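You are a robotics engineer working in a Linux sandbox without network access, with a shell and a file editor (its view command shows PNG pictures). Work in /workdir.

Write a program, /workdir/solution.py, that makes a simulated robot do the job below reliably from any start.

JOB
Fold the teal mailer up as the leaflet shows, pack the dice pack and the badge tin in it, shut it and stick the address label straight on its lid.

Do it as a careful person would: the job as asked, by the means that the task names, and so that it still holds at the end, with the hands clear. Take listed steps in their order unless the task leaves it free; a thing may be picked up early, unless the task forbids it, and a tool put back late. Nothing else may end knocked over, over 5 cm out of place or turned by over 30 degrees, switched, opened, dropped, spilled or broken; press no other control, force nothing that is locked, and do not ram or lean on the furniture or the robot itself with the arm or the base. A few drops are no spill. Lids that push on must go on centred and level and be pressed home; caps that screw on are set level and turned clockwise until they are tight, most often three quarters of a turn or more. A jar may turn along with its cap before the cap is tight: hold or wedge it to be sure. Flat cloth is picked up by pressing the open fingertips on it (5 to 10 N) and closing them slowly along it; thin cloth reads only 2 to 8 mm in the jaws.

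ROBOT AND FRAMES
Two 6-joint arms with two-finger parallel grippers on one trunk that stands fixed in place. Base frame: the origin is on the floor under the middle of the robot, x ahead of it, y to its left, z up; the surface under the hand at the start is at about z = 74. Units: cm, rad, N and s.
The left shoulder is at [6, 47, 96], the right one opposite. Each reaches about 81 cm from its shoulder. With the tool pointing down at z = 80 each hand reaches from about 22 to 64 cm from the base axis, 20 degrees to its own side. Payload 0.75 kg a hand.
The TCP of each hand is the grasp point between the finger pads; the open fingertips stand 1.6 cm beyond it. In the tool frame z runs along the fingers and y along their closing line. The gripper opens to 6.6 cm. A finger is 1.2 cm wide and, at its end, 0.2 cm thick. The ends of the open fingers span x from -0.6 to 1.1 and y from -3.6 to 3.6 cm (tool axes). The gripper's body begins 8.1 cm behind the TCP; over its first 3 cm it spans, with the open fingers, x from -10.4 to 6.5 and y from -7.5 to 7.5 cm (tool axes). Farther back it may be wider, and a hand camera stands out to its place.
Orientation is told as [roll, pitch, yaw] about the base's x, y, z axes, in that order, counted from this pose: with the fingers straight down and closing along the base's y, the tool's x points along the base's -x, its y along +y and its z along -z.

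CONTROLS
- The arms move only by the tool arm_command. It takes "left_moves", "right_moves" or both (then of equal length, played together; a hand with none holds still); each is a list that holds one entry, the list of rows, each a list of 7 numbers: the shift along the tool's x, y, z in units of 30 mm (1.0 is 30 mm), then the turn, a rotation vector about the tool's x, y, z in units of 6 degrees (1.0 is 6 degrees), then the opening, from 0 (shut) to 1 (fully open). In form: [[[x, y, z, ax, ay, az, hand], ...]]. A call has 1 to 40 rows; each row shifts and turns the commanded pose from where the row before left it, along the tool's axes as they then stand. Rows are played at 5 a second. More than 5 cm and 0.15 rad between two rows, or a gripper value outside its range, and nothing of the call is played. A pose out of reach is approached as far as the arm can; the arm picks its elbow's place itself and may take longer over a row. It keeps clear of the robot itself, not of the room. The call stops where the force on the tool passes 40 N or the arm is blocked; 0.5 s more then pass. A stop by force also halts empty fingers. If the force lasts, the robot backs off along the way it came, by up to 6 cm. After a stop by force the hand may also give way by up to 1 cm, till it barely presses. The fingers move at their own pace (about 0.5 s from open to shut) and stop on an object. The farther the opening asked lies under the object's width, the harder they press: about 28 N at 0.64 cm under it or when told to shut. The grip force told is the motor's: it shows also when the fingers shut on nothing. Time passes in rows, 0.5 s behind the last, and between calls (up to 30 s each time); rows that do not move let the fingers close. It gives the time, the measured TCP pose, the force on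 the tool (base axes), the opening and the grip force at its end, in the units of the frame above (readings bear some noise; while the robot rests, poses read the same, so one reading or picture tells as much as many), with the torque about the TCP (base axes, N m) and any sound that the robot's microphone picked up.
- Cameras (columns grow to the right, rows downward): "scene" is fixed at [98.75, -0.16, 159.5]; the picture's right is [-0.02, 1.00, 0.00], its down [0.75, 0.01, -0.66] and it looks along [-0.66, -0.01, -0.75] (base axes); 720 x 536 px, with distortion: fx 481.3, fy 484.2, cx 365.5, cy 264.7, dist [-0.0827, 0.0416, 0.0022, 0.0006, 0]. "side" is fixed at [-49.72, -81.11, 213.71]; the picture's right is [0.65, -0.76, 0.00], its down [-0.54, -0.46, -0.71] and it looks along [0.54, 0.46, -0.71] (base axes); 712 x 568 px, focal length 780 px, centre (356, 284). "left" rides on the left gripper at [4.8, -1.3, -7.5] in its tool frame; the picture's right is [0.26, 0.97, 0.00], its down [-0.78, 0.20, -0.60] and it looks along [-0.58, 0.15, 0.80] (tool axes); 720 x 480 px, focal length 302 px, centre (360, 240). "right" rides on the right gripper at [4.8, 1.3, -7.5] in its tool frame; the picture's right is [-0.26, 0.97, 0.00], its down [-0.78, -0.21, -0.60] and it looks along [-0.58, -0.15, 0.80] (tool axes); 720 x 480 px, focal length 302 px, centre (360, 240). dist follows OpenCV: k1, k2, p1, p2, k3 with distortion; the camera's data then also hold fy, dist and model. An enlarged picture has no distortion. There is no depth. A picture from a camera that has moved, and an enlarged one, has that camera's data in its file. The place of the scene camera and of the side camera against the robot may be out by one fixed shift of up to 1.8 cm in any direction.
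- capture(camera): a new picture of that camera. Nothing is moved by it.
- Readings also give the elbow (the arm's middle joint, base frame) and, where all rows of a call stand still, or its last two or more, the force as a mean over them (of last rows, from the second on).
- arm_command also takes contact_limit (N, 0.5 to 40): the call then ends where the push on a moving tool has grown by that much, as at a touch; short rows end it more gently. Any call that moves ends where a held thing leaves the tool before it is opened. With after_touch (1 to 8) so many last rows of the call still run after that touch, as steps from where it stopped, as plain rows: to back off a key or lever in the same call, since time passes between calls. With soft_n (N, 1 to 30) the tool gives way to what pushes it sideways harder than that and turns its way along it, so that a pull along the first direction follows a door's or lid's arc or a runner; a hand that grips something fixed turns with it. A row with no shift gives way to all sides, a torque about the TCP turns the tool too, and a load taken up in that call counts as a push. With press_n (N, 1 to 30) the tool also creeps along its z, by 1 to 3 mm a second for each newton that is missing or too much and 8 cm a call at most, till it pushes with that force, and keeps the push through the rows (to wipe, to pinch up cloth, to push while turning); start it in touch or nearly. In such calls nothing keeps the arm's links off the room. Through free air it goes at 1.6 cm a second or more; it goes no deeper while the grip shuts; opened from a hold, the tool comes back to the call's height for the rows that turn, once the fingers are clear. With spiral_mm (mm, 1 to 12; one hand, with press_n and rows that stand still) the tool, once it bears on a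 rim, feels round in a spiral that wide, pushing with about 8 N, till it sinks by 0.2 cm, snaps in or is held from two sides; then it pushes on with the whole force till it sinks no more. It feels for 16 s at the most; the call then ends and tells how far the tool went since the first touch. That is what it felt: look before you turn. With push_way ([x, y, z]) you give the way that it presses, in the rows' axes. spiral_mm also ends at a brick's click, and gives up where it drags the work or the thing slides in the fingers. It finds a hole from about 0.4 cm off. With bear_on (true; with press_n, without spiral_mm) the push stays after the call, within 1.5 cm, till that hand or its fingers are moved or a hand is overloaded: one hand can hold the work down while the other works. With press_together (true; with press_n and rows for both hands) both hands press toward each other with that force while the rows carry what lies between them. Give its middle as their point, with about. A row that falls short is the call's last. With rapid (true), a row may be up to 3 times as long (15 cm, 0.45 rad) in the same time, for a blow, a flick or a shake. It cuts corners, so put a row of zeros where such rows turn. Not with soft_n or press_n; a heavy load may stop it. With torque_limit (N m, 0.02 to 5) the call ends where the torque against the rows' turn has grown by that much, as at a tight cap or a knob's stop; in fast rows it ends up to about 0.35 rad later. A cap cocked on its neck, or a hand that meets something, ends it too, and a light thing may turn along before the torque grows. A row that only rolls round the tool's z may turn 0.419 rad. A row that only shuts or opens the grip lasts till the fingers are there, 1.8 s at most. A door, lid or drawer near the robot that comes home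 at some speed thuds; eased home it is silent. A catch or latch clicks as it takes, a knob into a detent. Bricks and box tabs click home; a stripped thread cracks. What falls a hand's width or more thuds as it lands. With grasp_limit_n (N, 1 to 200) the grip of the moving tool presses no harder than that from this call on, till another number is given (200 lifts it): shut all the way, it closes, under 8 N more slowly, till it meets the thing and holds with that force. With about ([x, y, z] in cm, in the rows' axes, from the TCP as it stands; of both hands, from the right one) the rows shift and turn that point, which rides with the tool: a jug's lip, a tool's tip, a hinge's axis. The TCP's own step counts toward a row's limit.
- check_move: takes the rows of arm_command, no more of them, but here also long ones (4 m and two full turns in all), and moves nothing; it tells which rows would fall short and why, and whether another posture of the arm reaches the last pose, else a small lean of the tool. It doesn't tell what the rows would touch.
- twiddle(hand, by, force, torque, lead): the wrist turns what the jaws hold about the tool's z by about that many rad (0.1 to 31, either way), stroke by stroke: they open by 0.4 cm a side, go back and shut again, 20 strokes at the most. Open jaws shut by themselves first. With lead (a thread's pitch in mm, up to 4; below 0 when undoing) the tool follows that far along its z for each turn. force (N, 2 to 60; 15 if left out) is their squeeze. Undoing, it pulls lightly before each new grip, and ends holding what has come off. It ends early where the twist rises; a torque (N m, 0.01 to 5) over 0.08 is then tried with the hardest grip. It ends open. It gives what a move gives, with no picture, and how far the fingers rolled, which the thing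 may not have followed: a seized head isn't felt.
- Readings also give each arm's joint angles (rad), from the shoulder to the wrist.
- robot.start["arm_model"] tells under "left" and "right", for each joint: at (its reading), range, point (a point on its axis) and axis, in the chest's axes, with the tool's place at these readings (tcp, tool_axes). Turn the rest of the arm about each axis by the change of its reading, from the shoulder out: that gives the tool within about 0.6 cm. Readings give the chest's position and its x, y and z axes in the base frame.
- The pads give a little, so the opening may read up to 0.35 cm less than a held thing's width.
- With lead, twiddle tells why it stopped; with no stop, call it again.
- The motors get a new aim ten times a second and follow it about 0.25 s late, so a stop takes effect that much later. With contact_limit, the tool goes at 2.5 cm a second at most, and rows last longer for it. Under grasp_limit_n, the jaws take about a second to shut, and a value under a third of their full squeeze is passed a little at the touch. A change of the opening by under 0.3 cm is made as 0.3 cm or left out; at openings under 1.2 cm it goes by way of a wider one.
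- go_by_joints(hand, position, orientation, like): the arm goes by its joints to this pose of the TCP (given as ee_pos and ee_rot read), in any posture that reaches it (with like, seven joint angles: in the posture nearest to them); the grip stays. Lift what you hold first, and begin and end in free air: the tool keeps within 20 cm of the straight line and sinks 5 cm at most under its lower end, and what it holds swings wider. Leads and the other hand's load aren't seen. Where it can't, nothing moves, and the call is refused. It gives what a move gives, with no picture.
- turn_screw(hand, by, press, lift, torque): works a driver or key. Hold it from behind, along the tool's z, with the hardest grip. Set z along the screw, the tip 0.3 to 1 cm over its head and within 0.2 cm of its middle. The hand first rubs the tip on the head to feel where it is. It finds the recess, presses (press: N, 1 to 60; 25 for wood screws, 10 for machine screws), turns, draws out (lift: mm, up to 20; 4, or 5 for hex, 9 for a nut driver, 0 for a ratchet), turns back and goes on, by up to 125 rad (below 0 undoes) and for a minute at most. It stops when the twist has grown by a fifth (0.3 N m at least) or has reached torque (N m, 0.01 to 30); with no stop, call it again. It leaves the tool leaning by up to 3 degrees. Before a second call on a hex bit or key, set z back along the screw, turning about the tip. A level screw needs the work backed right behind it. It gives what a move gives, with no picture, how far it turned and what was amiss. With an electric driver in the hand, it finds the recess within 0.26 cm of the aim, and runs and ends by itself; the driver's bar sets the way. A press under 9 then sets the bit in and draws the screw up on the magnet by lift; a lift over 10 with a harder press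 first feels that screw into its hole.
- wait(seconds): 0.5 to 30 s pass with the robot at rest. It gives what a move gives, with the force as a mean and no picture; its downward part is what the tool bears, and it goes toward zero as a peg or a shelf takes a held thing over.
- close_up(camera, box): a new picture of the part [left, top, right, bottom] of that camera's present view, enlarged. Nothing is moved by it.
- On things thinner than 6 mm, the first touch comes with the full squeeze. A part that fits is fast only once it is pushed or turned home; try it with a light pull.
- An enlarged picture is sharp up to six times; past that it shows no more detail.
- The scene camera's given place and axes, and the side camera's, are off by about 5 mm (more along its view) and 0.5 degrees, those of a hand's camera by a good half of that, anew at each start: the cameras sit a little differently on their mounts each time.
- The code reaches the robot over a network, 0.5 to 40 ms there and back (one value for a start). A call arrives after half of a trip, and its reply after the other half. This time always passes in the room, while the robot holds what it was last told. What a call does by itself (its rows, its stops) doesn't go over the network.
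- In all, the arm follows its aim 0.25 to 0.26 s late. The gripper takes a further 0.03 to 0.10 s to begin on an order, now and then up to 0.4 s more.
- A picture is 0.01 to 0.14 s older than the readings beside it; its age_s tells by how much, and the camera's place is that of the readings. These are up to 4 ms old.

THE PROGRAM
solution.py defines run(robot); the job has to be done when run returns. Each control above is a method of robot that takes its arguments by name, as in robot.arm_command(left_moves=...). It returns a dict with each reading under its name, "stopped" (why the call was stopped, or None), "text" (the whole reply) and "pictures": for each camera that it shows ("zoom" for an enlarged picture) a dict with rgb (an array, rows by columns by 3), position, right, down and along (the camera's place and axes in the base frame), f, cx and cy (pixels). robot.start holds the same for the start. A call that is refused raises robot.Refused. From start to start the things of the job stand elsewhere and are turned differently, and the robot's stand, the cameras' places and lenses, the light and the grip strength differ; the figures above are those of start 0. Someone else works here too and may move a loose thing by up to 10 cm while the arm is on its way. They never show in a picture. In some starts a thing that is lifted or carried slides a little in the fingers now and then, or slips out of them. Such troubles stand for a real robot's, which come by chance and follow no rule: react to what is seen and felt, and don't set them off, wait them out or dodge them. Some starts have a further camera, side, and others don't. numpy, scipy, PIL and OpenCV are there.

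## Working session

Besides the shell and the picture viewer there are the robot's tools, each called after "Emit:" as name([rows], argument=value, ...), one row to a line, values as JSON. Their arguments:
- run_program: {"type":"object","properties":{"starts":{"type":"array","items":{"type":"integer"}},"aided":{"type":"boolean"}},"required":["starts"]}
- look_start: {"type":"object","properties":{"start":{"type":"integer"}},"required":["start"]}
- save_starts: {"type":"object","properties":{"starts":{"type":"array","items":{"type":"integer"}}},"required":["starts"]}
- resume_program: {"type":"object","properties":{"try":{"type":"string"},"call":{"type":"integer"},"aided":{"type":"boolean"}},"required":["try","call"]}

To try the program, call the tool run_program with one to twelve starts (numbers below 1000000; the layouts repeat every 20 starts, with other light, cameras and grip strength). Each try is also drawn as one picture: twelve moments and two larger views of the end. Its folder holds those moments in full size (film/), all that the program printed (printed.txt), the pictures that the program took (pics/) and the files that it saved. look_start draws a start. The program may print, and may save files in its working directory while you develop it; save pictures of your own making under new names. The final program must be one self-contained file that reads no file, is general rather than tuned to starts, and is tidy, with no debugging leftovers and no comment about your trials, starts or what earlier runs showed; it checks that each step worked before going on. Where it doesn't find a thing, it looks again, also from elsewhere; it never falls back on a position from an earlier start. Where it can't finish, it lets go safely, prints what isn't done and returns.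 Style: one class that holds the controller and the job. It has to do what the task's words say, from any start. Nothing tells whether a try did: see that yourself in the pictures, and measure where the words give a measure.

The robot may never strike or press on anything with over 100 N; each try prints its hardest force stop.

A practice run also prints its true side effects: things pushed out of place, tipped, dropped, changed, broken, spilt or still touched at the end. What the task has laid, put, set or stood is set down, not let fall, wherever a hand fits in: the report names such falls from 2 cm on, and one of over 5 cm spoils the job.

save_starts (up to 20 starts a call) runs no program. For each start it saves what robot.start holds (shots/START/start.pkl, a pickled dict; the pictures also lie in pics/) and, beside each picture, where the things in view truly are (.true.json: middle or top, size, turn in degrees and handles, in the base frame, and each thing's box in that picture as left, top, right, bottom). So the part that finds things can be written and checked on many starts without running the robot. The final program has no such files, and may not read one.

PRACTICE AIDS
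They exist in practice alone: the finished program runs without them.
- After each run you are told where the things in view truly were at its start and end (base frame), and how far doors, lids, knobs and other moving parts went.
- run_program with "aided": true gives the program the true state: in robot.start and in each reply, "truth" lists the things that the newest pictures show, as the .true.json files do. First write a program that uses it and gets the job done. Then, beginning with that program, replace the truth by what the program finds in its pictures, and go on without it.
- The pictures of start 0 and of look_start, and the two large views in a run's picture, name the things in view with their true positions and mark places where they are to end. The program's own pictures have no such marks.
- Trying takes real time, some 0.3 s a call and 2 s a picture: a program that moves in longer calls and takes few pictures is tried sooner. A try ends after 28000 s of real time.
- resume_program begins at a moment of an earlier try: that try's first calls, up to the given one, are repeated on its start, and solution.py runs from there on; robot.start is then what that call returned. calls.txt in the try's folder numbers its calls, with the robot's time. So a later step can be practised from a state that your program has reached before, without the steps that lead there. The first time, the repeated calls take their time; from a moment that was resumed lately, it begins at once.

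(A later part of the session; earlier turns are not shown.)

```bash
cd /workdir; cat src/a_base.py; cat src/c_vision.py
```

```text
"""Folds the teal mailer, packs the dice pack and the badge tin, shuts it and labels its lid.

The work is laid out in the mailer's frame: X along the front wall to the robot's right, Y toward the lid,
Z up from the table (cm, degrees, N). The hand cameras first calibrate both arms on the flat blank; from then
on a hinged model of the blank is fitted to their pictures to follow the mailer and to check every fold.
"""
import cv2
import numpy as np
from scipy.ndimage import map_coordinates
from scipy.optimize import least_squares
from scipy.spatial.transform import Rotation

LEFT, RIGHT = -1, 1
HANDS = {LEFT: 'left', RIGHT: 'right'}
UP = np.array([0, 0, 1.])
DOWN = np.diag([-1., 1, -1])
TABLE = 74.
SQUARE = -np.pi / 2

UPPER_ARM, FOREARM, ELBOW_OFFSET = np.hypot(30, 6), 30., np.arctan2(6, 30)
FLANGE = np.array([[0, 0, 1.], [0, 1, 0], [-1, 0, 0]])
Q_LOW = np.array([-3.054, -1.815, .035, -3.054, -1.833, -3.054])
Q_HIGH = np.array([3.054, 1.222, 3.107, 3.054, 2.199, 3.054])
STIFFNESS = np.array([43, 265, 227, 10, 37, 10.])
SAG = np.array([0, .0028, .0016, .013, 0, 0])
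FRICTION = np.array([.0023, .0025, .001, .0033, .0033, .002])
LOAD_FRICTION = np.array([0, .00145, .0017, 0, 0, 0])
TIP = np.array([.31, 0, 1.6])
FOCAL, CENTRE = 302.1, np.array([359.5, 239.5])

# Calibration of one arm: six joint offsets, a shift of its base, a shift and a turn of its camera.
CAL_MEAN = np.r_[np.radians([1, 0, 0, -3.5, 1, 0]), np.zeros(9)]
CAL_SPREAD = np.r_[np.radians([1.5, .7, .7, 3, 1.2, 2]), [.5] * 3, [.25] * 3, [.006] * 3]


def vec(*values):
    return np.array(values, float)


def unit(v):
    return np.asarray(v, float) / np.linalg.norm(v)


def turn(rotvec):
    return cv2.Rodrigues(np.asarray(rotvec, float))[0]


def turn_vector(R):
    return Rotation.from_matrix(R).as_rotvec()


def rx(degrees):
    return turn([np.radians(degrees), 0, 0])


def ry(degrees):
    return turn([0, np.radians(degrees), 0])


def rz(degrees):
    return turn([0, 0, np.radians(degrees)])


def lean(side, inward, back=0, roll=0):
    """Tool axes: the tip leans inward and toward the lid; at roll 0 the jaws close along X."""
    return ry(side * inward) @ rx(back) @ rz(90 - side * roll) @ DOWN


def tilt(side, by, azimuth, roll=0):
    """Tool axes: the tip leans by an angle toward an azimuth counted from inward toward the lid."""
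    a = np.radians(azimuth)
    return turn(np.radians(by) * vec(np.sin(a), side * np.cos(a), 0)) @ rz(90 - side * roll) @ DOWN


def lower(R):
    """Which finger's tip is the lower one."""
    return -np.sign(R[2, 1])


def fingertip(opening, finger):
    return TIP + [0, finger * (opening * 3.3 + .1), 0]


def key(at=None, R=None, jaw=None, rows=1, push=None, finger=None):
    """A waypoint of a fingertip (finger 0: midway between both); what is left out stays as it is."""
    return dict(at=at, R=R, jaw=jaw, rows=rows, push=push, finger=finger)


def arm_chain(side, q):
    """TCP, tool axes, and the joints' axes and places in the base frame."""
    shoulder = vec(6, -47 * side, 96)
    waist = turn([0, 0, side * q[0]])
    upper = waist @ turn([0, q[1], 0])
    fore = upper @ turn([0, q[2] - np.pi / 2, 0])
    rolled = fore @ turn([side * q[3], 0, 0])
    hand = rolled @ turn([0, q[4], 0])
    elbow = shoulder + upper @ [6, 0, 30]
    wrist = elbow + fore[:, 0] * FOREARM
    axes = np.array([side * UP, waist[:, 1], waist[:, 1], side * fore[:, 0], rolled[:, 1], side * hand[:, 0]])
    places = np.array([shoulder, shoulder, elbow, wrist, wrist, wrist])
    return wrist + hand[:, 0] * 20, hand @ turn([side * q[5], 0, 0]) @ FLANGE, axes, places


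def arm_joints(side, tcp, R):
    """Joint angles for a TCP pose, or None where it is out of reach."""
    w = tcp - 20 * R[:, 2] - [6, -47 * side, 96]
    cosine = (w @ w - UPPER_ARM ** 2 - FOREARM ** 2) / (2 * UPPER_ARM * FOREARM)
    if abs(cosine) >= 1:
        return None
    heading, bend = np.arctan2(w[1], w[0]), np.arccos(cosine)
    rise = np.arctan2(np.hypot(w[0], w[1]), w[2]) - np.arctan2(FOREARM * np.sin(bend), UPPER_ARM + FOREARM * cosine)
    M = (turn([0, 0, heading]) @ turn([0, rise + bend - np.pi / 2, 0])).T @ R @ FLANGE.T
    return vec(side * heading, rise - ELBOW_OFFSET, bend + ELBOW_OFFSET, side * np.arctan2(M[1, 0], -M[2, 0]),
               np.arccos(np.clip(M[0, 0], -1, 1)), side * np.arctan2(M[0, 1], M[0, 2]))


def gravity_torque(side, q):
    tcp, R, axes, places = arm_chain(side, q)
    masses = [((places[1] + places[2]) / 2, .8, 2), ((places[2] + places[3]) / 2, .9, 3),
              (tcp - R[:, 2] * 11 - R[:, 0] * 2.5, .9, 6)]
    return sum((np.cross(axes, at - places) @ -UP) * .098 * kg * (np.arange(6) < joints) for at, kg, joints in masses)


def blank_panels():
    """The flat blank: name -> (parent, point on the crease, crease axis, outline counter-clockwise)."""
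    def mirrored(half):
        return half + [(-x, y) for x, y in half[::-1]]

    def flipped(half):
        return [(x, -y) for x, y in half[::-1]]

    panels = {
        'base': (None, None, None, mirrored([(9.33, -5.4), (9.33, 5.4)])),
        'front': ('base', (0, -5.4), (-1, 0, 0), mirrored([(.5, -10.4), (1, -11.28), (9, -11.28), (9, -5.4)])),
        'back': ('base', (0, 5.4), (1, 0, 0), mirrored([(9, 5.4), (9, 11.29)])),
        'lid': ('back', (0, 11.29), (1, 0, 0), mirrored([(8.22, 11.29), (8.22, 21.73)])),
        'tuck': ('lid', (0, 21.73), (1, 0, 0), mirrored([(7.67, 21.73), (7.67, 25), (7.4, 26), (6.67, 26.73), (5.67, 27)]))}
    ear = [(9, 5.74), (13.45, 5.74), (13.9, 6.1), (13.9, 9.5), (11.3, 10.95), (9, 11.05)]
    tabbed = [(21.57, 1.9), (21.92, 2), (21.92, 3.75), (21.57, 3.85), (21.57, 4.8), (15.92, 5.06)]
    wing = [(8.22, 11.4), (9.32, 11.87), (10.44, 12.56), (11.9, 14.11), (13.14, 16.02), (13.14, 19.3), (8.22, 21.06)]
    for side, hand in HANDS.items():
        for name, parent, crease, outline in (
                ('front ear', 'front', 9, flipped(ear)), ('back ear', 'back', 9, ear), ('wing', 'lid', 8.22, wing),
                ('outer wall', 'base', 9.33, [(9.33, -5.51), (15.23, -5.51), (15.23, 5.51), (9.33, 5.51)]),
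                ('wall top', hand + ' outer wall', 15.23, [(15.23, -5.08), (15.92, -5.08), (15.92, 5.08), (15.23, 5.08)]),
                ('inner wall', hand + ' wall top', 15.92, flipped(tabbed) + tabbed)):
            panels[f'{hand} {name}'] = (parent, (side * crease, 0), (0, -side, 0), [(side * x, y) for x, y in outline][::side])
    return panels


PANELS = blank_panels()
NAMES = list(PANELS)
CARD = .3


def panel_frames(folds):
    """Turn and shift of every panel from its place in the flat blank, for crease angles by name."""
    turns, shifts = [np.eye(3)], [np.zeros(3)]
    for name in NAMES[1:]:
        parent, point, axis, _ = PANELS[name]
        R, t = turns[NAMES.index(parent)], shifts[NAMES.index(parent)]
        Q, p = turn(np.radians(folds.get(name, 0)) * vec(*axis)), vec(*point, CARD / 2)
        turns.append(R @ Q)
        shifts.append(t + R @ (p - Q @ p))
    return np.array(turns), np.array(shifts)


def on_panel(folds, name, x, y, z=CARD / 2):
    """Where a point of the flat blank lies under the given folds, and how its panel is turned."""
    turns, shifts = panel_frames(folds)
    i = NAMES.index(name)
    return shifts[i] + turns[i] @ [x, y, z], turns[i]


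def blank_chart():
    """A picture of the flat blank, 20 px per cm, that holds each panel's number and -1 beside the card."""
    chart = np.full((1200, 1200), -1, np.int32)
    for i, name in enumerate(NAMES):
        cv2.fillPoly(chart, [np.round((np.array(PANELS[name][3]) + 30) * 20).astype(np.int32)], i)
    return chart


CHART = blank_chart()


def panel_at(points):
    cell = np.clip(np.round((points[..., :2] + 30) * 20), 0, 1199).astype(int)
    return CHART[cell[..., 1], cell[..., 0]]


def rim_points(outline, gap):
    """Points along a counter-clockwise outline, and the outward normals there."""
    points, normals = [], []
    for a, b in zip(np.array(outline, float), np.roll(outline, -1, 0)):
        count = int(np.linalg.norm(b - a) / gap)
        for u in (np.arange(count) + .5) / max(count, 1):
            points.append([*(a + (b - a) * u), 0])
            normals.append(unit([b[1] - a[1], a[0] - b[0], 0]))
    return np.array(points), np.array(normals)


def blank_rims():
    rims = [rim_points(PANELS[name][3], .5) for name in NAMES]
    points, normals = (np.vstack(part) for part in zip(*rims))
    panel = np.concatenate([np.full(len(rim[0]), i) for i, rim in enumerate(rims)])
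    return points, normals, panel, panel_at(points + normals * .1) < 0


RIM, RIM_NORMAL, RIM_PANEL, RIM_CUT = blank_rims()


def finger_rims():
    """Points on the outline of the open fingers as a hand camera sees them, and the outline's direction."""
    points, directions = [], []
    for finger in (1, -1):
        a, b, c = vec(-.176, 3.338, 1.588), vec(.803, 3.338, 1.588), vec(.803, 3.612, 1.588)
        for start, end, steps in ((a, b, np.linspace(.2, .8, 8)), (a + [-1.05, .282, -3], a, np.linspace(0, .9, 10)),
                                  (c, c + [.538, .975, -2.5], np.linspace(.12, 1, 10))):
            points += [(start + (end - start) * u) * [1, finger, 1] for u in steps]
            directions += [unit(end - start) * [finger, 1, finger]] * len(steps)
    return np.array(points), np.array(directions)


def project(points, eye, axes):
    """Pixels and depths of points for a hand camera."""
    d = (points - eye) @ axes
    depth = np.maximum(d[..., 2], .5)
    return d[..., :2] / depth[..., None] * FOCAL + CENTRE, depth


def rays(pixels, axes):
    return np.c_[(pixels - CENTRE) / FOCAL, np.ones(len(pixels))] @ axes.T


def across(pixels, ahead):
    """Unit normals of the picture lines from pixels to ahead."""
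    t = ahead - pixels
    return np.c_[-t[:, 1], t[:, 0]] / (np.linalg.norm(t, axis=1)[:, None] + 1e-9)


def sample(image, pixels, outside=0.):
    return map_coordinates(image, [pixels[..., 1], pixels[..., 0]], order=1, cval=outside)


def find_edges(image, pixels, normals, reach, hidden):
    """Looks along each normal, reach pixels either way, for the best fall in the image: its place and size."""
    step = np.maximum(reach / 16, .4)[:, None]
    offsets, half = step * np.arange(-16, 17), np.maximum(step, 1.2)

    def along(image, offsets, outside=0.):
        return sample(image, pixels[:, None] + normals[:, None] * offsets[..., None], outside)

    fall = np.clip(along(image, offsets - half) - along(image, offsets + half), 0, None)
    fall *= (along(hidden, offsets, 1.) < .1) & (np.abs(offsets) <= np.maximum(reach, 2.5)[:, None])
    best = (fall * (1 - .02 * np.abs(np.arange(-16, 17)))).argmax(1)
    weight = fall * (np.abs(offsets - offsets[np.arange(len(best)), best, None]) <= 1.7 * half)
    shift = (weight * offsets).sum(1) / (weight.sum(1) + 1e-9)
    return pixels + normals * shift[:, None], fall.max(1)


def box_frame(pose):
    return vec(pose[0], pose[1], TABLE), turn([0, 0, pose[2]])


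def soften(residuals, scale):
    """Residuals whose squares grow only slowly past the scale, so that stray edges count for little."""
    return np.sign(residuals) * scale * np.sqrt(np.log1p((residuals / scale) ** 2))
    # Seeing

    def lens(self, side, cal):
        """Place and axes of a hand's camera in its tool frame."""
        axes = np.array([[-.256 * side, .9667, 0], [-.775, -.205 * side, -.597], [-.577, -.153 * side, .802]]).T
        return vec(4.81, 1.28 * side, -7.53) + cal[9:12], turn(cal[12:15]) @ Rotation.from_matrix(axes).as_matrix()

    def camera(self, side, q, cal):
        tcp, R = self.true_pose(side, q, cal)
        eye, axes = self.lens(side, cal)
        return tcp + R @ eye, R @ axes

    def look(self, side):
        """A picture of one hand's camera, with where it is teal and where the dark robot hides the view."""
        rgb = self.call('capture', camera=HANDS[side])['pictures'][HANDS[side]]['rgb']
        return self.make_view(side, self.joints(side), rgb)

    def make_view(self, side, q, rgb):
        image = cv2.GaussianBlur(rgb.astype(np.float32), (0, 0), .6)
        cyan = (image[..., 1] + image[..., 2]) / 2
        tealness = (cyan - image[..., 0]) / (cyan + 12)
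        dark = ((image.max(2) < 115) & (tealness < .25) & (tealness > -.3)).astype(np.uint8)
        dark = cv2.morphologyEx(dark, cv2.MORPH_OPEN, np.ones((11, 11)))
        dark[[0, -1]] = dark[:, [0, -1]] = 1
        eye, axes = self.camera(side, q, self.cal[side])
        return dict(side=side, q=q, eye=eye, axes=axes, image=image, teal=np.clip((tealness - .12) / .3, 0, 1),
                    hidden=cv2.dilate(dark, np.ones((7, 7))).astype(np.float32))

    def card_frames(self, pose, folds):
        origin, B = box_frame(pose)
        turns, shifts = panel_frames(folds)
        return B @ turns, origin + shifts @ B.T

    def card_edges(self, view, pose, folds, reach):
        """Seeks the card's edges that should show in a view, reach cm around where the model has them.

        Returns the edge points in the flat blank, their panels, the pixels found with their normals,
        and for each point whether it was found.
        """
        turns, shifts = self.card_frames(pose, folds)
        eye, axes = view['eye'], view['axes']
        eyes = np.einsum('pji,pj->pi', turns, eye - shifts)
        flat = RIM + UP * CARD * (eyes[RIM_PANEL, 2:] > CARD / 2)
        R = turns[RIM_PANEL]
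        points = np.einsum('nij,nj->ni', R, flat) + shifts[RIM_PANEL]
        outward = np.einsum('nij,nj->ni', R, RIM_NORMAL)
        pixels, depth = project(points, eye, axes)
        normals = across(pixels, project(points + np.cross(R[:, :, 2], outward) * .05, eye, axes)[0])
        normals *= np.sign(((project(points + outward * .05, eye, axes)[0] - pixels) * normals).sum(1))[:, None]
        to_eye = (eye - points) / np.linalg.norm(eye - points, axis=1)[:, None]

        def first_card(pixels):
            way = np.einsum('pji,nj->npi', turns, rays(pixels, axes))
            far = (CARD / 2 - eyes[:, 2]) / (way[..., 2] + 1e-9)
            hit = (panel_at(eyes + way * far[..., None]) == np.arange(len(NAMES))) & (far > 0)
            return np.where(hit & (np.arange(len(NAMES)) != RIM_PANEL[:, None]), far, np.inf).min(1)

        cut_shows = RIM_CUT & (CARD * FOCAL / depth * (outward * to_eye).sum(1) > 2)
        shows = (first_card(pixels) > depth - .4) & (cut_shows | np.isinf(first_card(pixels + 3 * normals)))
        shows &= (depth > 4) & (np.abs((R[:, :, 2] * to_eye).sum(1)) > .2) & (sample(view['hidden'], pixels, 1.) < .1)
        found, fall = find_edges(view['teal'], pixels[shows], normals[shows], reach * FOCAL / depth[shows], view['hidden'])
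        return flat[shows], RIM_PANEL[shows], found, normals[shows], fall > .35

    def misfit(self, edges, frames, eye, axes):
        """How far the found edges lie from the model's, in cm."""
        flat, panel, found, normals, seen = edges
        pixels, depth = project(np.einsum('nij,nj->ni', frames[0][panel], flat) + frames[1][panel], eye, axes)
        return (((pixels - found) * normals).sum(1) * depth / FOCAL)[seen]

    def fit_card(self, views, pose, folds, free, reaches=(1.5, 1.5, .9, .5, .3, .2)):
        """Fits the mailer's pose and the free creases to the views: the pose, the folds and what was found."""
        start = x = np.r_[pose, [folds[name] for name in free]]
        spread = np.r_[2, 2, .1, [15.] * len(free)]

        def state(x):
            return x[:3], {**folds, **dict(zip(free, x[3:]))}

        for reach in reaches:
            edges = [self.card_edges(view, *state(x), reach) for view in views]

            def residuals(x):
                frames = self.card_frames(*state(x))
                misfits = [self.misfit(e, frames, view['eye'], view['axes']) for e, view in zip(edges, views)]
                return np.r_[soften(np.concatenate(misfits), reach / 3) * 4, (x - start) / spread]

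            x = least_squares(residuals, x, x_scale=spread, max_nfev=8).x
        return *state(x), np.concatenate([e[4] for e in edges])

    def best_fold(self, views, name, angles):
        """The angle of one crease at which most edges of the panels that it carries are found."""
        carried = [NAMES.index(name)]
        for i, child in enumerate(NAMES[1:], 1):
            if NAMES.index(PANELS[child][0]) in carried:
                carried.append(i)
        scores = []
        for angle in angles:
            edges = [self.card_edges(view, self.box, {**self.folds, name: angle}, .25) for view in views]
            scores.append(sum((np.where(e[4], 1, -.5) * np.isin(e[1], carried)).sum() for e in edges))
        return angles[int(np.argmax(scores))], max(scores)
```

```bash
cd /workdir/dev; cat lib0.py lib1.py lib2.py
```

```text
import copy, base64, json, pickle, numpy as np, cv2
from scipy.spatial.transform import Rotation as Rot
R0=np.diag([-1.,1,-1])
def rv(v): return Rot.from_rotvec(v).as_matrix()
def lg(R): return Rot.from_matrix(R).as_rotvec()
def rpy(a): return Rot.from_euler('xyz',a).as_matrix()@R0
def Rz(d): return rv([0,0,np.radians(d)])
def Ry(d): return rv([0,np.radians(d),0])
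def Rx(d): return rv([np.radians(d),0,0])
def unit(v): v=np.array(v,float); return v/np.linalg.norm(v)
def frame(z,x):
    z=unit(z); x=np.array(x,float); x=unit(x-z*(x@z)); return np.stack([x,np.cross(z,x),z],1)
H=('left','right')
LOG=open('log.txt','w')
def log(*a):
    LOG.write(' '.join(str(np.round(x,2).tolist()) if isinstance(x,(np.ndarray,float,list)) else str(x) for x in a)+'\n'); LOG.flush()
class C:
    def __init__(s,robot):
        s.r=robot; s.last=robot.start; s.n=0; s.rec=[]
        s.cmd={h:s.pose(h) for h in H}; s.g={h:min(1,s.last[h+'_width']/6.59) for h in H}
    def pose(s,h): return np.array(s.last[h+'_ee_pos']),rpy(s.last[h+'_ee_rot'])
    def call(s,name,**k):
        r=getattr(s.r,name)(**k); s.n+=1
        if 'left_ee_pos' in r: s.last=r
        rr={a:b for a,b in r.items() if a!='pictures'}
        rr['cams']={c:{a:b for a,b in p.items() if a!='rgb'} for c,p in r['pictures'].items()}
        s.rec.append(dict(state=copy.deepcopy({k:v for k,v in s.__dict__.items() if k not in('r','rec','last','views')}),n=s.n,name=name,args=k,r=rr,cmd=dict(s.cmd),last={a:b for a,b in s.last.items() if a not in('pictures','truth')}))
        return r
    def save(s): pickle.dump(s.rec,open('rec.pkl','wb'))
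    def rows(s,h,poses):
        p,R=s.cmd[h]; out=[]
        for q,Q,g in poses:
            out.append([*map(float,R.T@(q-p)/3),*map(float,np.degrees(lg(R.T@Q))/6),float(g)]); p,R=q,Q
        s.cmd[h]=(p,R); s.g[h]=g
        return out
    def line(s,h,p=None,R=None,g=None,n=None,step=3.,turn=.13):
        p0,R0_=s.cmd[h]; p=p0 if p is None else np.array(p,float); R=R0_ if R is None else R
        g=s.g[h] if g is None else g
        w=lg(R0_.T@R)
        n=n or int(max(1,np.ceil(np.linalg.norm(p-p0)/step),np.ceil(np.linalg.norm(w)/turn)))
        return [(p0+(p-p0)*k/n,R0_@rv(w*k/n),g) for k in range(1,n+1)]
    def play(s,paths,**k):
        n=max(map(len,paths.values()))
        paths={h:v+[v[-1]]*(n-len(v)) for h,v in paths.items()}
        prev={h:s.cmd[h] for h in paths}; fine={h:[] for h in paths}
        for i in range(n):
            m=int(max(np.ceil(max(np.linalg.norm(v[i][0]-prev[h][0])/4.8,np.linalg.norm(lg(prev[h][1].T@v[i][1]))/.14,.5)) for h,v in paths.items()))
            for h,v in paths.items():
                p,R=prev[h]; q,Q,g=v[i]; w=lg(R.T@Q); fine[h]+=[(p+(q-p)*j/m,R@rv(w*j/m),g) for j in range(1,m+1)]; prev[h]=(q,Q)
        paths=fine; n=len(fine[h])
        for i in range(0,n,40):
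            r=s.call('arm_command',**{h+'_moves':[s.rows(h,v[i:i+40])] for h,v in paths.items()},**k)
            if 'out of reach' in r['text'] and not r['stopped']: r['stopped']='reach: '+r['text'][:300]
            if r['stopped']: log('STOP',r['stopped']); break
        return r
    def go(s,h,p=None,R=None,g=None,n=None,step=3.,**k): return s.play({h:s.line(h,p,R,g,n,step)},**k)
    def st(s,h,tag=''):
        p,R=s.pose(h); q,Q=s.cmd[h]
        log(s.n,tag,h,'t',s.last['clock'],'p',p,'p-cmd',p-q,'rot',np.degrees(lg(R@Q.T)),'F',s.last[h+'_ft_force'],'w',s.last[h+'_width'])
from scipy.ndimage import map_coordinates
from scipy.optimize import least_squares
TABLE=74.; TIP=np.array([.31,0,1.6])
def mount(h):
    s=SG[h]; M=np.array([[-.256*s,.9667,0],[-.775,-.205*s,-.597],[-.577,-.153*s,.802]]).T
    return np.array([4.81,1.28*s,-7.53]),Rot.from_matrix(M).as_matrix()
def grav(h,q):
    P,R,a,p=chain(h,q); pts=[((p[1]+p[2])/2,.8,2),((p[2]+p[3])/2,.9,3),(P-R[:,2]*11-R[:,0]*2.5,.9,6)]
    return np.array([sum(m*9.8*np.cross((c-p[i])/100,[0,0,-1])@a[i] for c,m,n in pts if i<n) for i in range(6)])
SEG=[((1.2,-11.28),(9,-11.28)),((9.3,-11.05),(11.3,-10.9)),((11.3,-10.97),(13.87,-9.52)),((13.9,-9.5),(13.9,-6.1)),((13.4,-5.74),(9.6,-5.74)),
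((9.6,-5.51),(15.3,-5.51)),((15.5,-5.08),(21.6,-4.8)),((21.57,-4.8),(21.57,-4)),((21.57,-1.7),(21.57,1.7)),((21.57,4),(21.57,4.8)),((21.6,4.8),(15.5,5.08)),((15.3,5.51),(9.6,5.51)),
((9.6,5.74),(13.4,5.74)),((13.9,6.1),(13.9,9.5)),((13.87,9.52),(11.3,10.97)),((11.3,10.9),(9.3,11.05)),((9.32,11.87),(10.32,12.47)),((10.56,12.65),(11.86,14.05)),((11.94,14.17),(13.16,16.03)),((13.14,16),(13.14,19.3)),((13.2,19.3),(8.4,21)),((7.67,21.9),(7.67,25)),((5.6,27),(0,27)),
((8.42,1.75),(8.42,3.95)),((8.91,3.95),(8.91,1.75)),((8.42,-3.95),(8.42,-1.75)),((8.91,-1.75),(8.91,-3.95))]
def outline():
    P=[];N=[]
    for a,b in SEG:
        a,b=np.array(a),np.array(b); L=np.linalg.norm(b-a); n=np.array([b[1]-a[1],a[0]-b[0]])/L; m=max(2,int(L/.5))
        for t in (np.arange(m)+.5)/m*.9+.05:
            for s in(1,-1): P.append([*((a+(b-a)*t)*[s,1]),.3]); N.append([*(n*[s,1]),0])
    return np.array(P),np.array(N)
def finger_edges():
    xa,xb,y,z,sa,ya,sb,yb,th=-.176,.803,3.338,1.588,.35,.094,.215,.39,.274; P=[];D=[]
    for s in(1,-1):
        m=np.array([1,s,1]); A=np.array([xa,y,z]);B=np.array([xb,y,z]);B2=B+[0,th,0]
        for a,b,ts in((A,B,np.linspace(.2,.8,8)),(A+3*np.array([-sa,ya,-1]),A,np.linspace(0,.9,10)),(B2,B2+2.5*np.array([sb,yb,-1]),np.linspace(.12,1,10))):
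            for t in ts: P.append((a+(b-a)*t)*m); D.append(unit(b-a)*m*s)
    return np.array(P),np.array(D)
def pr(X,c,R): d=(X-c)@R; return d[:,:2]/np.maximum(d[:,2:],.5)*302.1+[359.5,239.5]
def scan(I,u,n,rad,block=None):
    s=np.arange(-rad,rad+.01,.5); S=u[:,None]+n[:,None]*s[None,:,None]
    g=lambda I:map_coordinates(I,[S[...,1],S[...,0]],order=1,mode='nearest')
    v=g(I); d=v[:,:-4]-v[:,4:]; sm=s[2:-2]
    if block is not None: d=d*(g(block)[:,2:-2]<.1)
    k=(d*(1-.3*np.abs(sm)/rad)).argmax(1); w=np.clip(d,0,None)*(np.abs(sm[None]-sm[k][:,None])<=2)
    e=u+n*((w*sm).sum(1)/(w.sum(1)+1e-6))[:,None]
    return e,d.max(1)*((e>3)&(e<np.array(I.shape[::-1])-4)).all(1)
def normals(u,u2):
    t=u2-u; n=np.stack([-t[:,1],t[:,0]],1); return n/(np.linalg.norm(n,axis=1)[:,None]+1e-9)
class D(C):
    def __init__(s,robot):
        C.__init__(s,robot)
        s.cal={h:np.zeros(15) for h in H}; s.views=[]
        for h in H: s.cal[h][[0,3,4]]=np.radians([1,-3.5,1])
        s.q={h:q6(s.last,h) for h in H}; s.dir={h:np.zeros(6) for h in H}; s.bias={h:np.zeros(6) for h in H}
        s.box=np.zeros(3)
    def fing(s,t,R,g,side): return np.array(t,float)-R[:,1]*side*(g*3.3+.1)
    def keep(s): s.save()
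    def joints(s,h):
        q=q6(s.last,h); r=ik(h,*s.pose(h),q)
        return r if r is not None and np.abs(r-q).max()<.004 else q
    def true(s,h,q=None,cal=None):
        cal=s.cal[h] if cal is None else cal; p,R=fk(h,(s.joints(h) if q is None else q)+cal[:6]); return p+cal[6:9],R
    def lens(s,h,cal): c,M=mount(h); return c+cal[9:12],rv(cal[12:15])@M
    def eye(s,h,q,cal): p,R=s.true(h,q,cal); c,M=s.lens(h,cal); return p+R@c,R@M
    def B(s,box=None): box=s.box if box is None else box; return np.array([box[0],box[1],TABLE]),rz(box[2])
    def tip(s,h):
        p,R=s.true(h); o,B=s.B(); return B.T@(p+R@TIP-o),B.T@R
    def aim(s,h):
        p,R=s.true(h,s.q[h]); o,B=s.B(); return B.T@(p+R@TIP-o),B.T@R
    def look(s,h):
        im=s.call('capture',camera=h)['pictures'][h]['rgb'].astype(np.float32)
        t=(im[...,1]+im[...,2])/2-im[...,0]; br=im.max(2)
        dark=cv2.dilate(cv2.morphologyEx(((br<110)&(t<15)).astype(np.uint8),cv2.MORPH_OPEN,np.ones((9,9))),np.ones((7,7))).astype(np.float32)
        v=dict(h=h,q=s.joints(h),t=np.clip(t,10,60),br=br,dark=dark,w=s.last[h+'_width']); s.views.append(v); return v
    def edges(s,v,c,R,rad):
        P,N=outline(); o,B=s.B(); X=P@B.T+o; u=pr(X,c,R); n=normals(u,pr(X+np.cross([0,0,1],N@B.T)*.05,c,R))
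        n*=np.sign(((pr(X+N@B.T*.05,c,R)-u)*n).sum(1))[:,None]
        e,w=scan(v['t'],u,n,rad,v['dark']); ok=(w>15)&((X-c)@R[:,2]>3); return P[ok],e[ok],n[ok]
    def calibrate(s,views):
        o,B=s.B(); FP,FD=finger_edges(); obs=[]
        for v in views:
            c,R=s.eye(v['h'],v['q'],s.cal[v['h']])
            for rad in(45,45,30,20,12,8,5,3):
                P,e,n=s.edges(v,c,R,rad); X=P@B.T+o
                x=least_squares(lambda x:np.r_[((pr(X,c+x[:3],rv(x[3:])@R)-e)*n).sum(1),x[:3]*.3,x[3:]*3],np.zeros(6),loss='cauchy',f_scale=max(.5,rad/5)).x
                c,R=c+x[:3],rv(x[3:])@R
            obs.append(s.edges(v,c,R,3))
        sig=np.r_[np.radians([1.5,.7,.7,3,1.2,2]),.5,.5,.5,.25,.25,.25,.006,.006,.006]; mean=np.zeros(15); mean[[0,3,4]]=np.radians([1,-3.5,1])
        for rad in(16,8,3):
            fo=[]
            for v in views:
                c,M=s.lens(v['h'],s.cal[v['h']]); u=pr(FP,c,M); n=normals(u,pr(FP+FD*.01,c,M)); e,w=scan(v['br'],u,n,rad); fo.append((e,n*(w>20)[:,None]))
            def res(x):
                cal={'left':x[:15],'right':x[15:30]}; o,B=s.B(x[30:]); r=[]
                for v,(P,e,n),(fe,fn) in zip(views,obs,fo):
                    k=cal[v['h']]; r.append(((pr(P@B.T+o,*s.eye(v['h'],v['q'],k))-e)*n).sum(1)); r.append(((pr(FP,*s.lens(v['h'],k))-fe)*fn).sum(1))
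                r=np.concatenate(r); f=max(1,rad/3); r=np.sign(r)*f*np.sqrt(np.log1p((r/f)**2))
                return np.r_[r*.3,(x[:15]-mean)/sig,(x[15:30]-mean)/sig]
            sol=least_squares(res,np.r_[s.cal['left'],s.cal['right'],s.box],x_scale=np.r_[sig,sig,1,1,.02],max_nfev=25); x=sol.x
            s.cal={'left':x[:15],'right':x[15:30]}; s.box=x[30:]
        log('cal med px',float(np.median(abs(sol.fun))/.3),'n',[len(o[0]) for o in obs],'box',s.box[:2],np.degrees(s.box[2]))
        for h in H: k=s.cal[h]; log(h,np.degrees(k[:6]),k[6:12],np.degrees(k[12:]))
    def solve(s,h,t,R,near):
        o,B=s.B(); R=B@R; q=ik(h,o+B@t-R@TIP-s.cal[h][6:9],R)
        if q is None: raise ValueError(f'out of reach {h} {t}')
        q=q-s.cal[h][:6]
        if ((q<LO+.02)|(q>HI-.02)).any(): raise ValueError(f'joint limit {h} {t} {np.round(q,2)}')
        return q
    def drive(s,h,qs,gs):
        out=[]
        for q,g in zip(qs,gs):
            s.dir[h]=np.clip(s.dir[h]+(q-s.q[h])/.002,-1,1); s.q[h]=q; G=grav(h,q)
            sag=G*[0,.0028,.0016,.013,0,0]; dead=np.abs(G)*[0,.00145,.0017,0,0,0]+[.0023,.0025,.001,.0033,.0033,.002]
            out.append((*fk(h,q-sag+dead*s.dir[h]-s.bias[h]),g))
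        return out
    def trace(s,h,keys,step=2.5):
        t0,R0_=s.aim(h); g0=s.g[h]; q=s.q[h]; qs=[];gs=[]
        for key in keys:
            t=t0 if key[0] is None else np.array(key[0],float); R=R0_ if len(key)<2 or key[1] is None else key[1]; g=g0 if len(key)<3 or key[2] is None else key[2]
            w=lg(R0_.T@R); n=int(max(1,np.ceil(np.linalg.norm(t-t0)/step),np.ceil(np.linalg.norm(w)/.1),key[3] if len(key)>3 else 1))
            for k in range(1,n+1): q=s.solve(h,t0+(t-t0)*k/n,R0_@rv(w*k/n),q); qs.append(q); gs.append(g0+(g-g0)*k/n)
            t0,R0_,g0=t,R,g
        return qs,gs
    def mv(s,step=2.5,opt={},**keys):
        return s.play({h:s.drive(h,*s.trace(h,k,step)) for h,k in keys.items()},**opt)
    def swing(s,**goal):
        P={}
        for h,(t,R,g) in goal.items():
            q0=s.q[h]; q=s.solve(h,np.array(t,float),R,q0); n=int(max(1,np.ceil(np.abs(q-q0).max()/.05)))
            P[h]=s.drive(h,[q0+(q-q0)*k/n for k in range(1,n+1)],[g]*n)
        return s.play(P)
    def settle(s,*hs,n=2):
        for i in range(n):
            e={h:s.joints(h)-s.q[h] for h in hs}
            if all(np.linalg.norm(s.tip(h)[0]-s.aim(h)[0])<.08 for h in hs): return
            for h in hs: s.bias[h]=s.bias[h]+np.clip(e[h],-.02,.02)
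            s.play({h:s.drive(h,[s.q[h]]*2,[s.g[h]]*2) for h in hs})
    def jump(s,h,p,R):
        s.call('go_by_joints',hand=h,position=list(map(float,p)),orientation=list(map(float,Rot.from_matrix(R@R0).as_euler('xyz'))))
        s.cmd[h]=(np.array(p,float),R); s.q[h]=s.joints(h)
    def force(s,h):
        q=s.joints(h); qc=ik(h,*s.cmd[h],q)
        if qc is None: return np.zeros(3)
        G=grav(h,q); e=q-qc-G*[0,.0028,.0016,.013,0,0]; dead=np.abs(G)*[0,.00145,.0017,0,0,0]+[.0023,.0025,.001,.0033,.0033,.002]
        kp=np.array([43,265,227,10,37,10.]); w=1/(kp*(dead+.002)); J=jac(h,q)[:3]/100
        return s.B()[1].T@np.linalg.lstsq(J.T*w[:,None],kp*(e+dead*s.dir[h])*w,rcond=None)[0]
    def sb(s,h,tag=''):
        t,R=s.tip(h); a,A=s.aim(h); log(s.n,tag,h[0],'tip',t,'err',t-a,'F',np.round(s.force(h),1),'w',s.last[h+'_width'])
    def tr(s,tag='',cams=('scene',)):
        T={}
        for cam in cams:
            for t in s.call('capture',camera=cam).get('truth',[]): T[t['name']]=t
        m=T.get('teal mailer',{})
        log(s.n,'TRUTH',tag,'t',s.last['clock'],m.get('centre'),m.get('yaw'),m.get('tilt'),{k[12:]:t['now'] for k,t in T.items() if abs(t.get('now',0))>.5})
        return T
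def tool(lean,az,roll=0):
    """z leans by lean deg from straight down toward azimuth az (box frame); roll 0: tool x = -Y"""
    a=np.radians(az); return rv(np.radians(lean)*np.array([np.sin(a),-np.cos(a),0]))@Rz(roll+90)@R0
def begin(robot):
    if STATE:
        c=D(robot); c.__dict__.update(pickle.loads(base64.b64decode(STATE))); return c
    c=D(robot); T={t['name']:t for t in robot.start['truth']}; m=T['teal mailer']; c.box=np.array([*m['centre'][:2],np.radians(m['yaw'])])
    for h in H: c.jump(h,[33,-24.*SG[h],98],R0)
    V=[]
    for t,lean,az,roll in [((13,4,17),15,150,0),((12,-2,9),10,180,60),((13,8,10),10,120,-60),((15,4,13),35,100,10),((12,8,13),30,230,90)]:
        c.swing(**{h:((t[0]*SG[h],*t[1:]),tool(lean,az if h=='right' else 180-az,roll*SG[h]),1.) for h in H})
        for h in H: c.sb(h); V.append(c.look(h))
    c.calibrate(V); c.call('wait',seconds=.5); log('CALIBRATED',c.n)
    return c
KP=np.array([43,265,227,10,37,10.])
def K(t=None,R=None,g=None,n=1,F=None,side=None): return dict(t=t,R=R,g=g,n=n,F=F,side=side)
def spot(g,side): return TIP+[0,side*(g*3.3+.1),0]
class E(D):
    def setup(s):
        if not hasattr(s,'F'): s.F={h:np.zeros(3) for h in H}; s.side={h:0 for h in H}
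    def drive(s,h,qs,gs,Fs=None,ats=None):
        out=[]
        for i,(q,g) in enumerate(zip(qs,gs)):
            s.dir[h]=np.clip(s.dir[h]+(q-s.q[h])/.002,-1,1); s.q[h]=q; G=grav(h,q); tau=np.zeros(6)
            if Fs is not None:
                P,R,a,p=chain(h,q+s.cal[h][:6]); tau=np.cross(a,(P+R@ats[i]-p)/100)@(s.B()[1]@Fs[i])
            sag=G*[0,.0028,.0016,.013,0,0]; dead=np.abs(G)*[0,.00145,.0017,0,0,0]+[.0023,.0025,.001,.0033,.0033,.002]
            out.append((*fk(h,q-sag+dead*s.dir[h]+tau/KP),g))
        return out
    def pt(s,h): t,R=s.tip(h); return t+R@(spot(s.last[h+'_width']/6.6,s.side[h])-TIP)
    def want(s,h): t,R=s.aim(h); return t+R@(spot(s.g[h],s.side[h])-TIP)
    def trace(s,h,keys,step=2.5):
        c0,R0_=s.aim(h); g0=s.g[h]; q=s.q[h]; F0=s.F[h]; qs=[];gs=[];Fs=[];ats=[]
        for k in keys:
            if k['side'] is not None: s.side[h]=k['side']
            sd=s.side[h]; t0=c0+R0_@(spot(g0,sd)-TIP)
            t=t0 if k['t'] is None else np.array(k['t'],float); R=R0_ if k['R'] is None else k['R']; g=g0 if k['g'] is None else k['g']; F=F0 if k['F'] is None else np.array(k['F'],float)*np.ones(3)
            w=lg(R0_.T@R); n=int(max(1,np.ceil(np.linalg.norm(t-t0)/step),np.ceil(np.linalg.norm(w)/.1),np.ceil(np.linalg.norm((F-F0)*[1,1,.4])/2.5),k['n']))
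            for j in range(1,n+1):
                u=j/n; Ru=R0_@rv(w*u); gu=g0+(g-g0)*u; c0=t0+(t-t0)*u-Ru@(spot(gu,sd)-TIP)
                q=s.solve(h,c0,Ru,q); qs.append(q); gs.append(gu); Fs.append(F0+(F-F0)*u); ats.append(spot(gu,sd))
            R0_,g0,F0=R,g,F
        s.F[h]=F0
        return qs,gs,Fs,ats
    def sw(s,**goal):
        g2={}
        for h,k in goal.items():
            if k['side'] is not None: s.side[h]=k['side']
            g=s.g[h] if k['g'] is None else k['g']; g2[h]=(np.array(k['t'],float)-k['R']@(spot(g,s.side[h])-TIP),k['R'],g); s.F[h]=np.zeros(3)
        return s.swing(**g2)
    def sb(s,h,tag=''):
        t=s.pt(h); log(s.n,tag,h[0],'tip',t,'err',t-s.want(h),'w',s.last[h+'_width'])
    def changes(s,T):
        old=s.__dict__.setdefault('seen',{}); new={''.join(w[0] for w in k[12:].split()):t['now'] for k,t in T.items() if 'now' in t}
        out=' '.join(f'{k}={v}' for k,v in sorted(new.items()) if abs(v-old.get(k,0))>.7); old.update({k:v for k,v in new.items() if abs(v-old.get(k,0))>.7}); return out
    def tr(s,tag='',cams=('scene',),sync=False):
        T={}
        for cam in cams:
            for t in s.call('capture',camera=cam).get('truth',[]): T[t['name']]=t
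        m=T.get('teal mailer',{})
        log(s.n,'T',tag,m.get('centre'),m.get('yaw'),m.get('tilt'),s.changes(T))
        if m:
            b=np.array([*m['centre'][:2],np.radians(m['yaw'])])
            if not hasattr(s,'gauge'): s.gauge=s.box-b; log('gauge',s.gauge)
            if sync: s.box=b+s.gauge
        return T
def start(robot):
    c=begin(robot); c.__class__=E; c.setup(); return c
def low(R): return -np.sign(R[2,1])
def qe(c,h): return np.round((c.joints(h)-c.q[h])*1000)
class Stop(Exception): pass
def _play(s,paths,**k):
    r=C.play(s,paths,**k)
    for l in r['text'].split('\n'):
        if 'sound' in l or 'click' in l or 'heard' in l: log('SOUND',l)
    if r['stopped']:
        for h in paths: s.cmd[h]=s.pose(h); s.q[h]=s.joints(h); s.F[h]=np.zeros(3)
        raise Stop(r['stopped'])
    return r
E.play=_play
```

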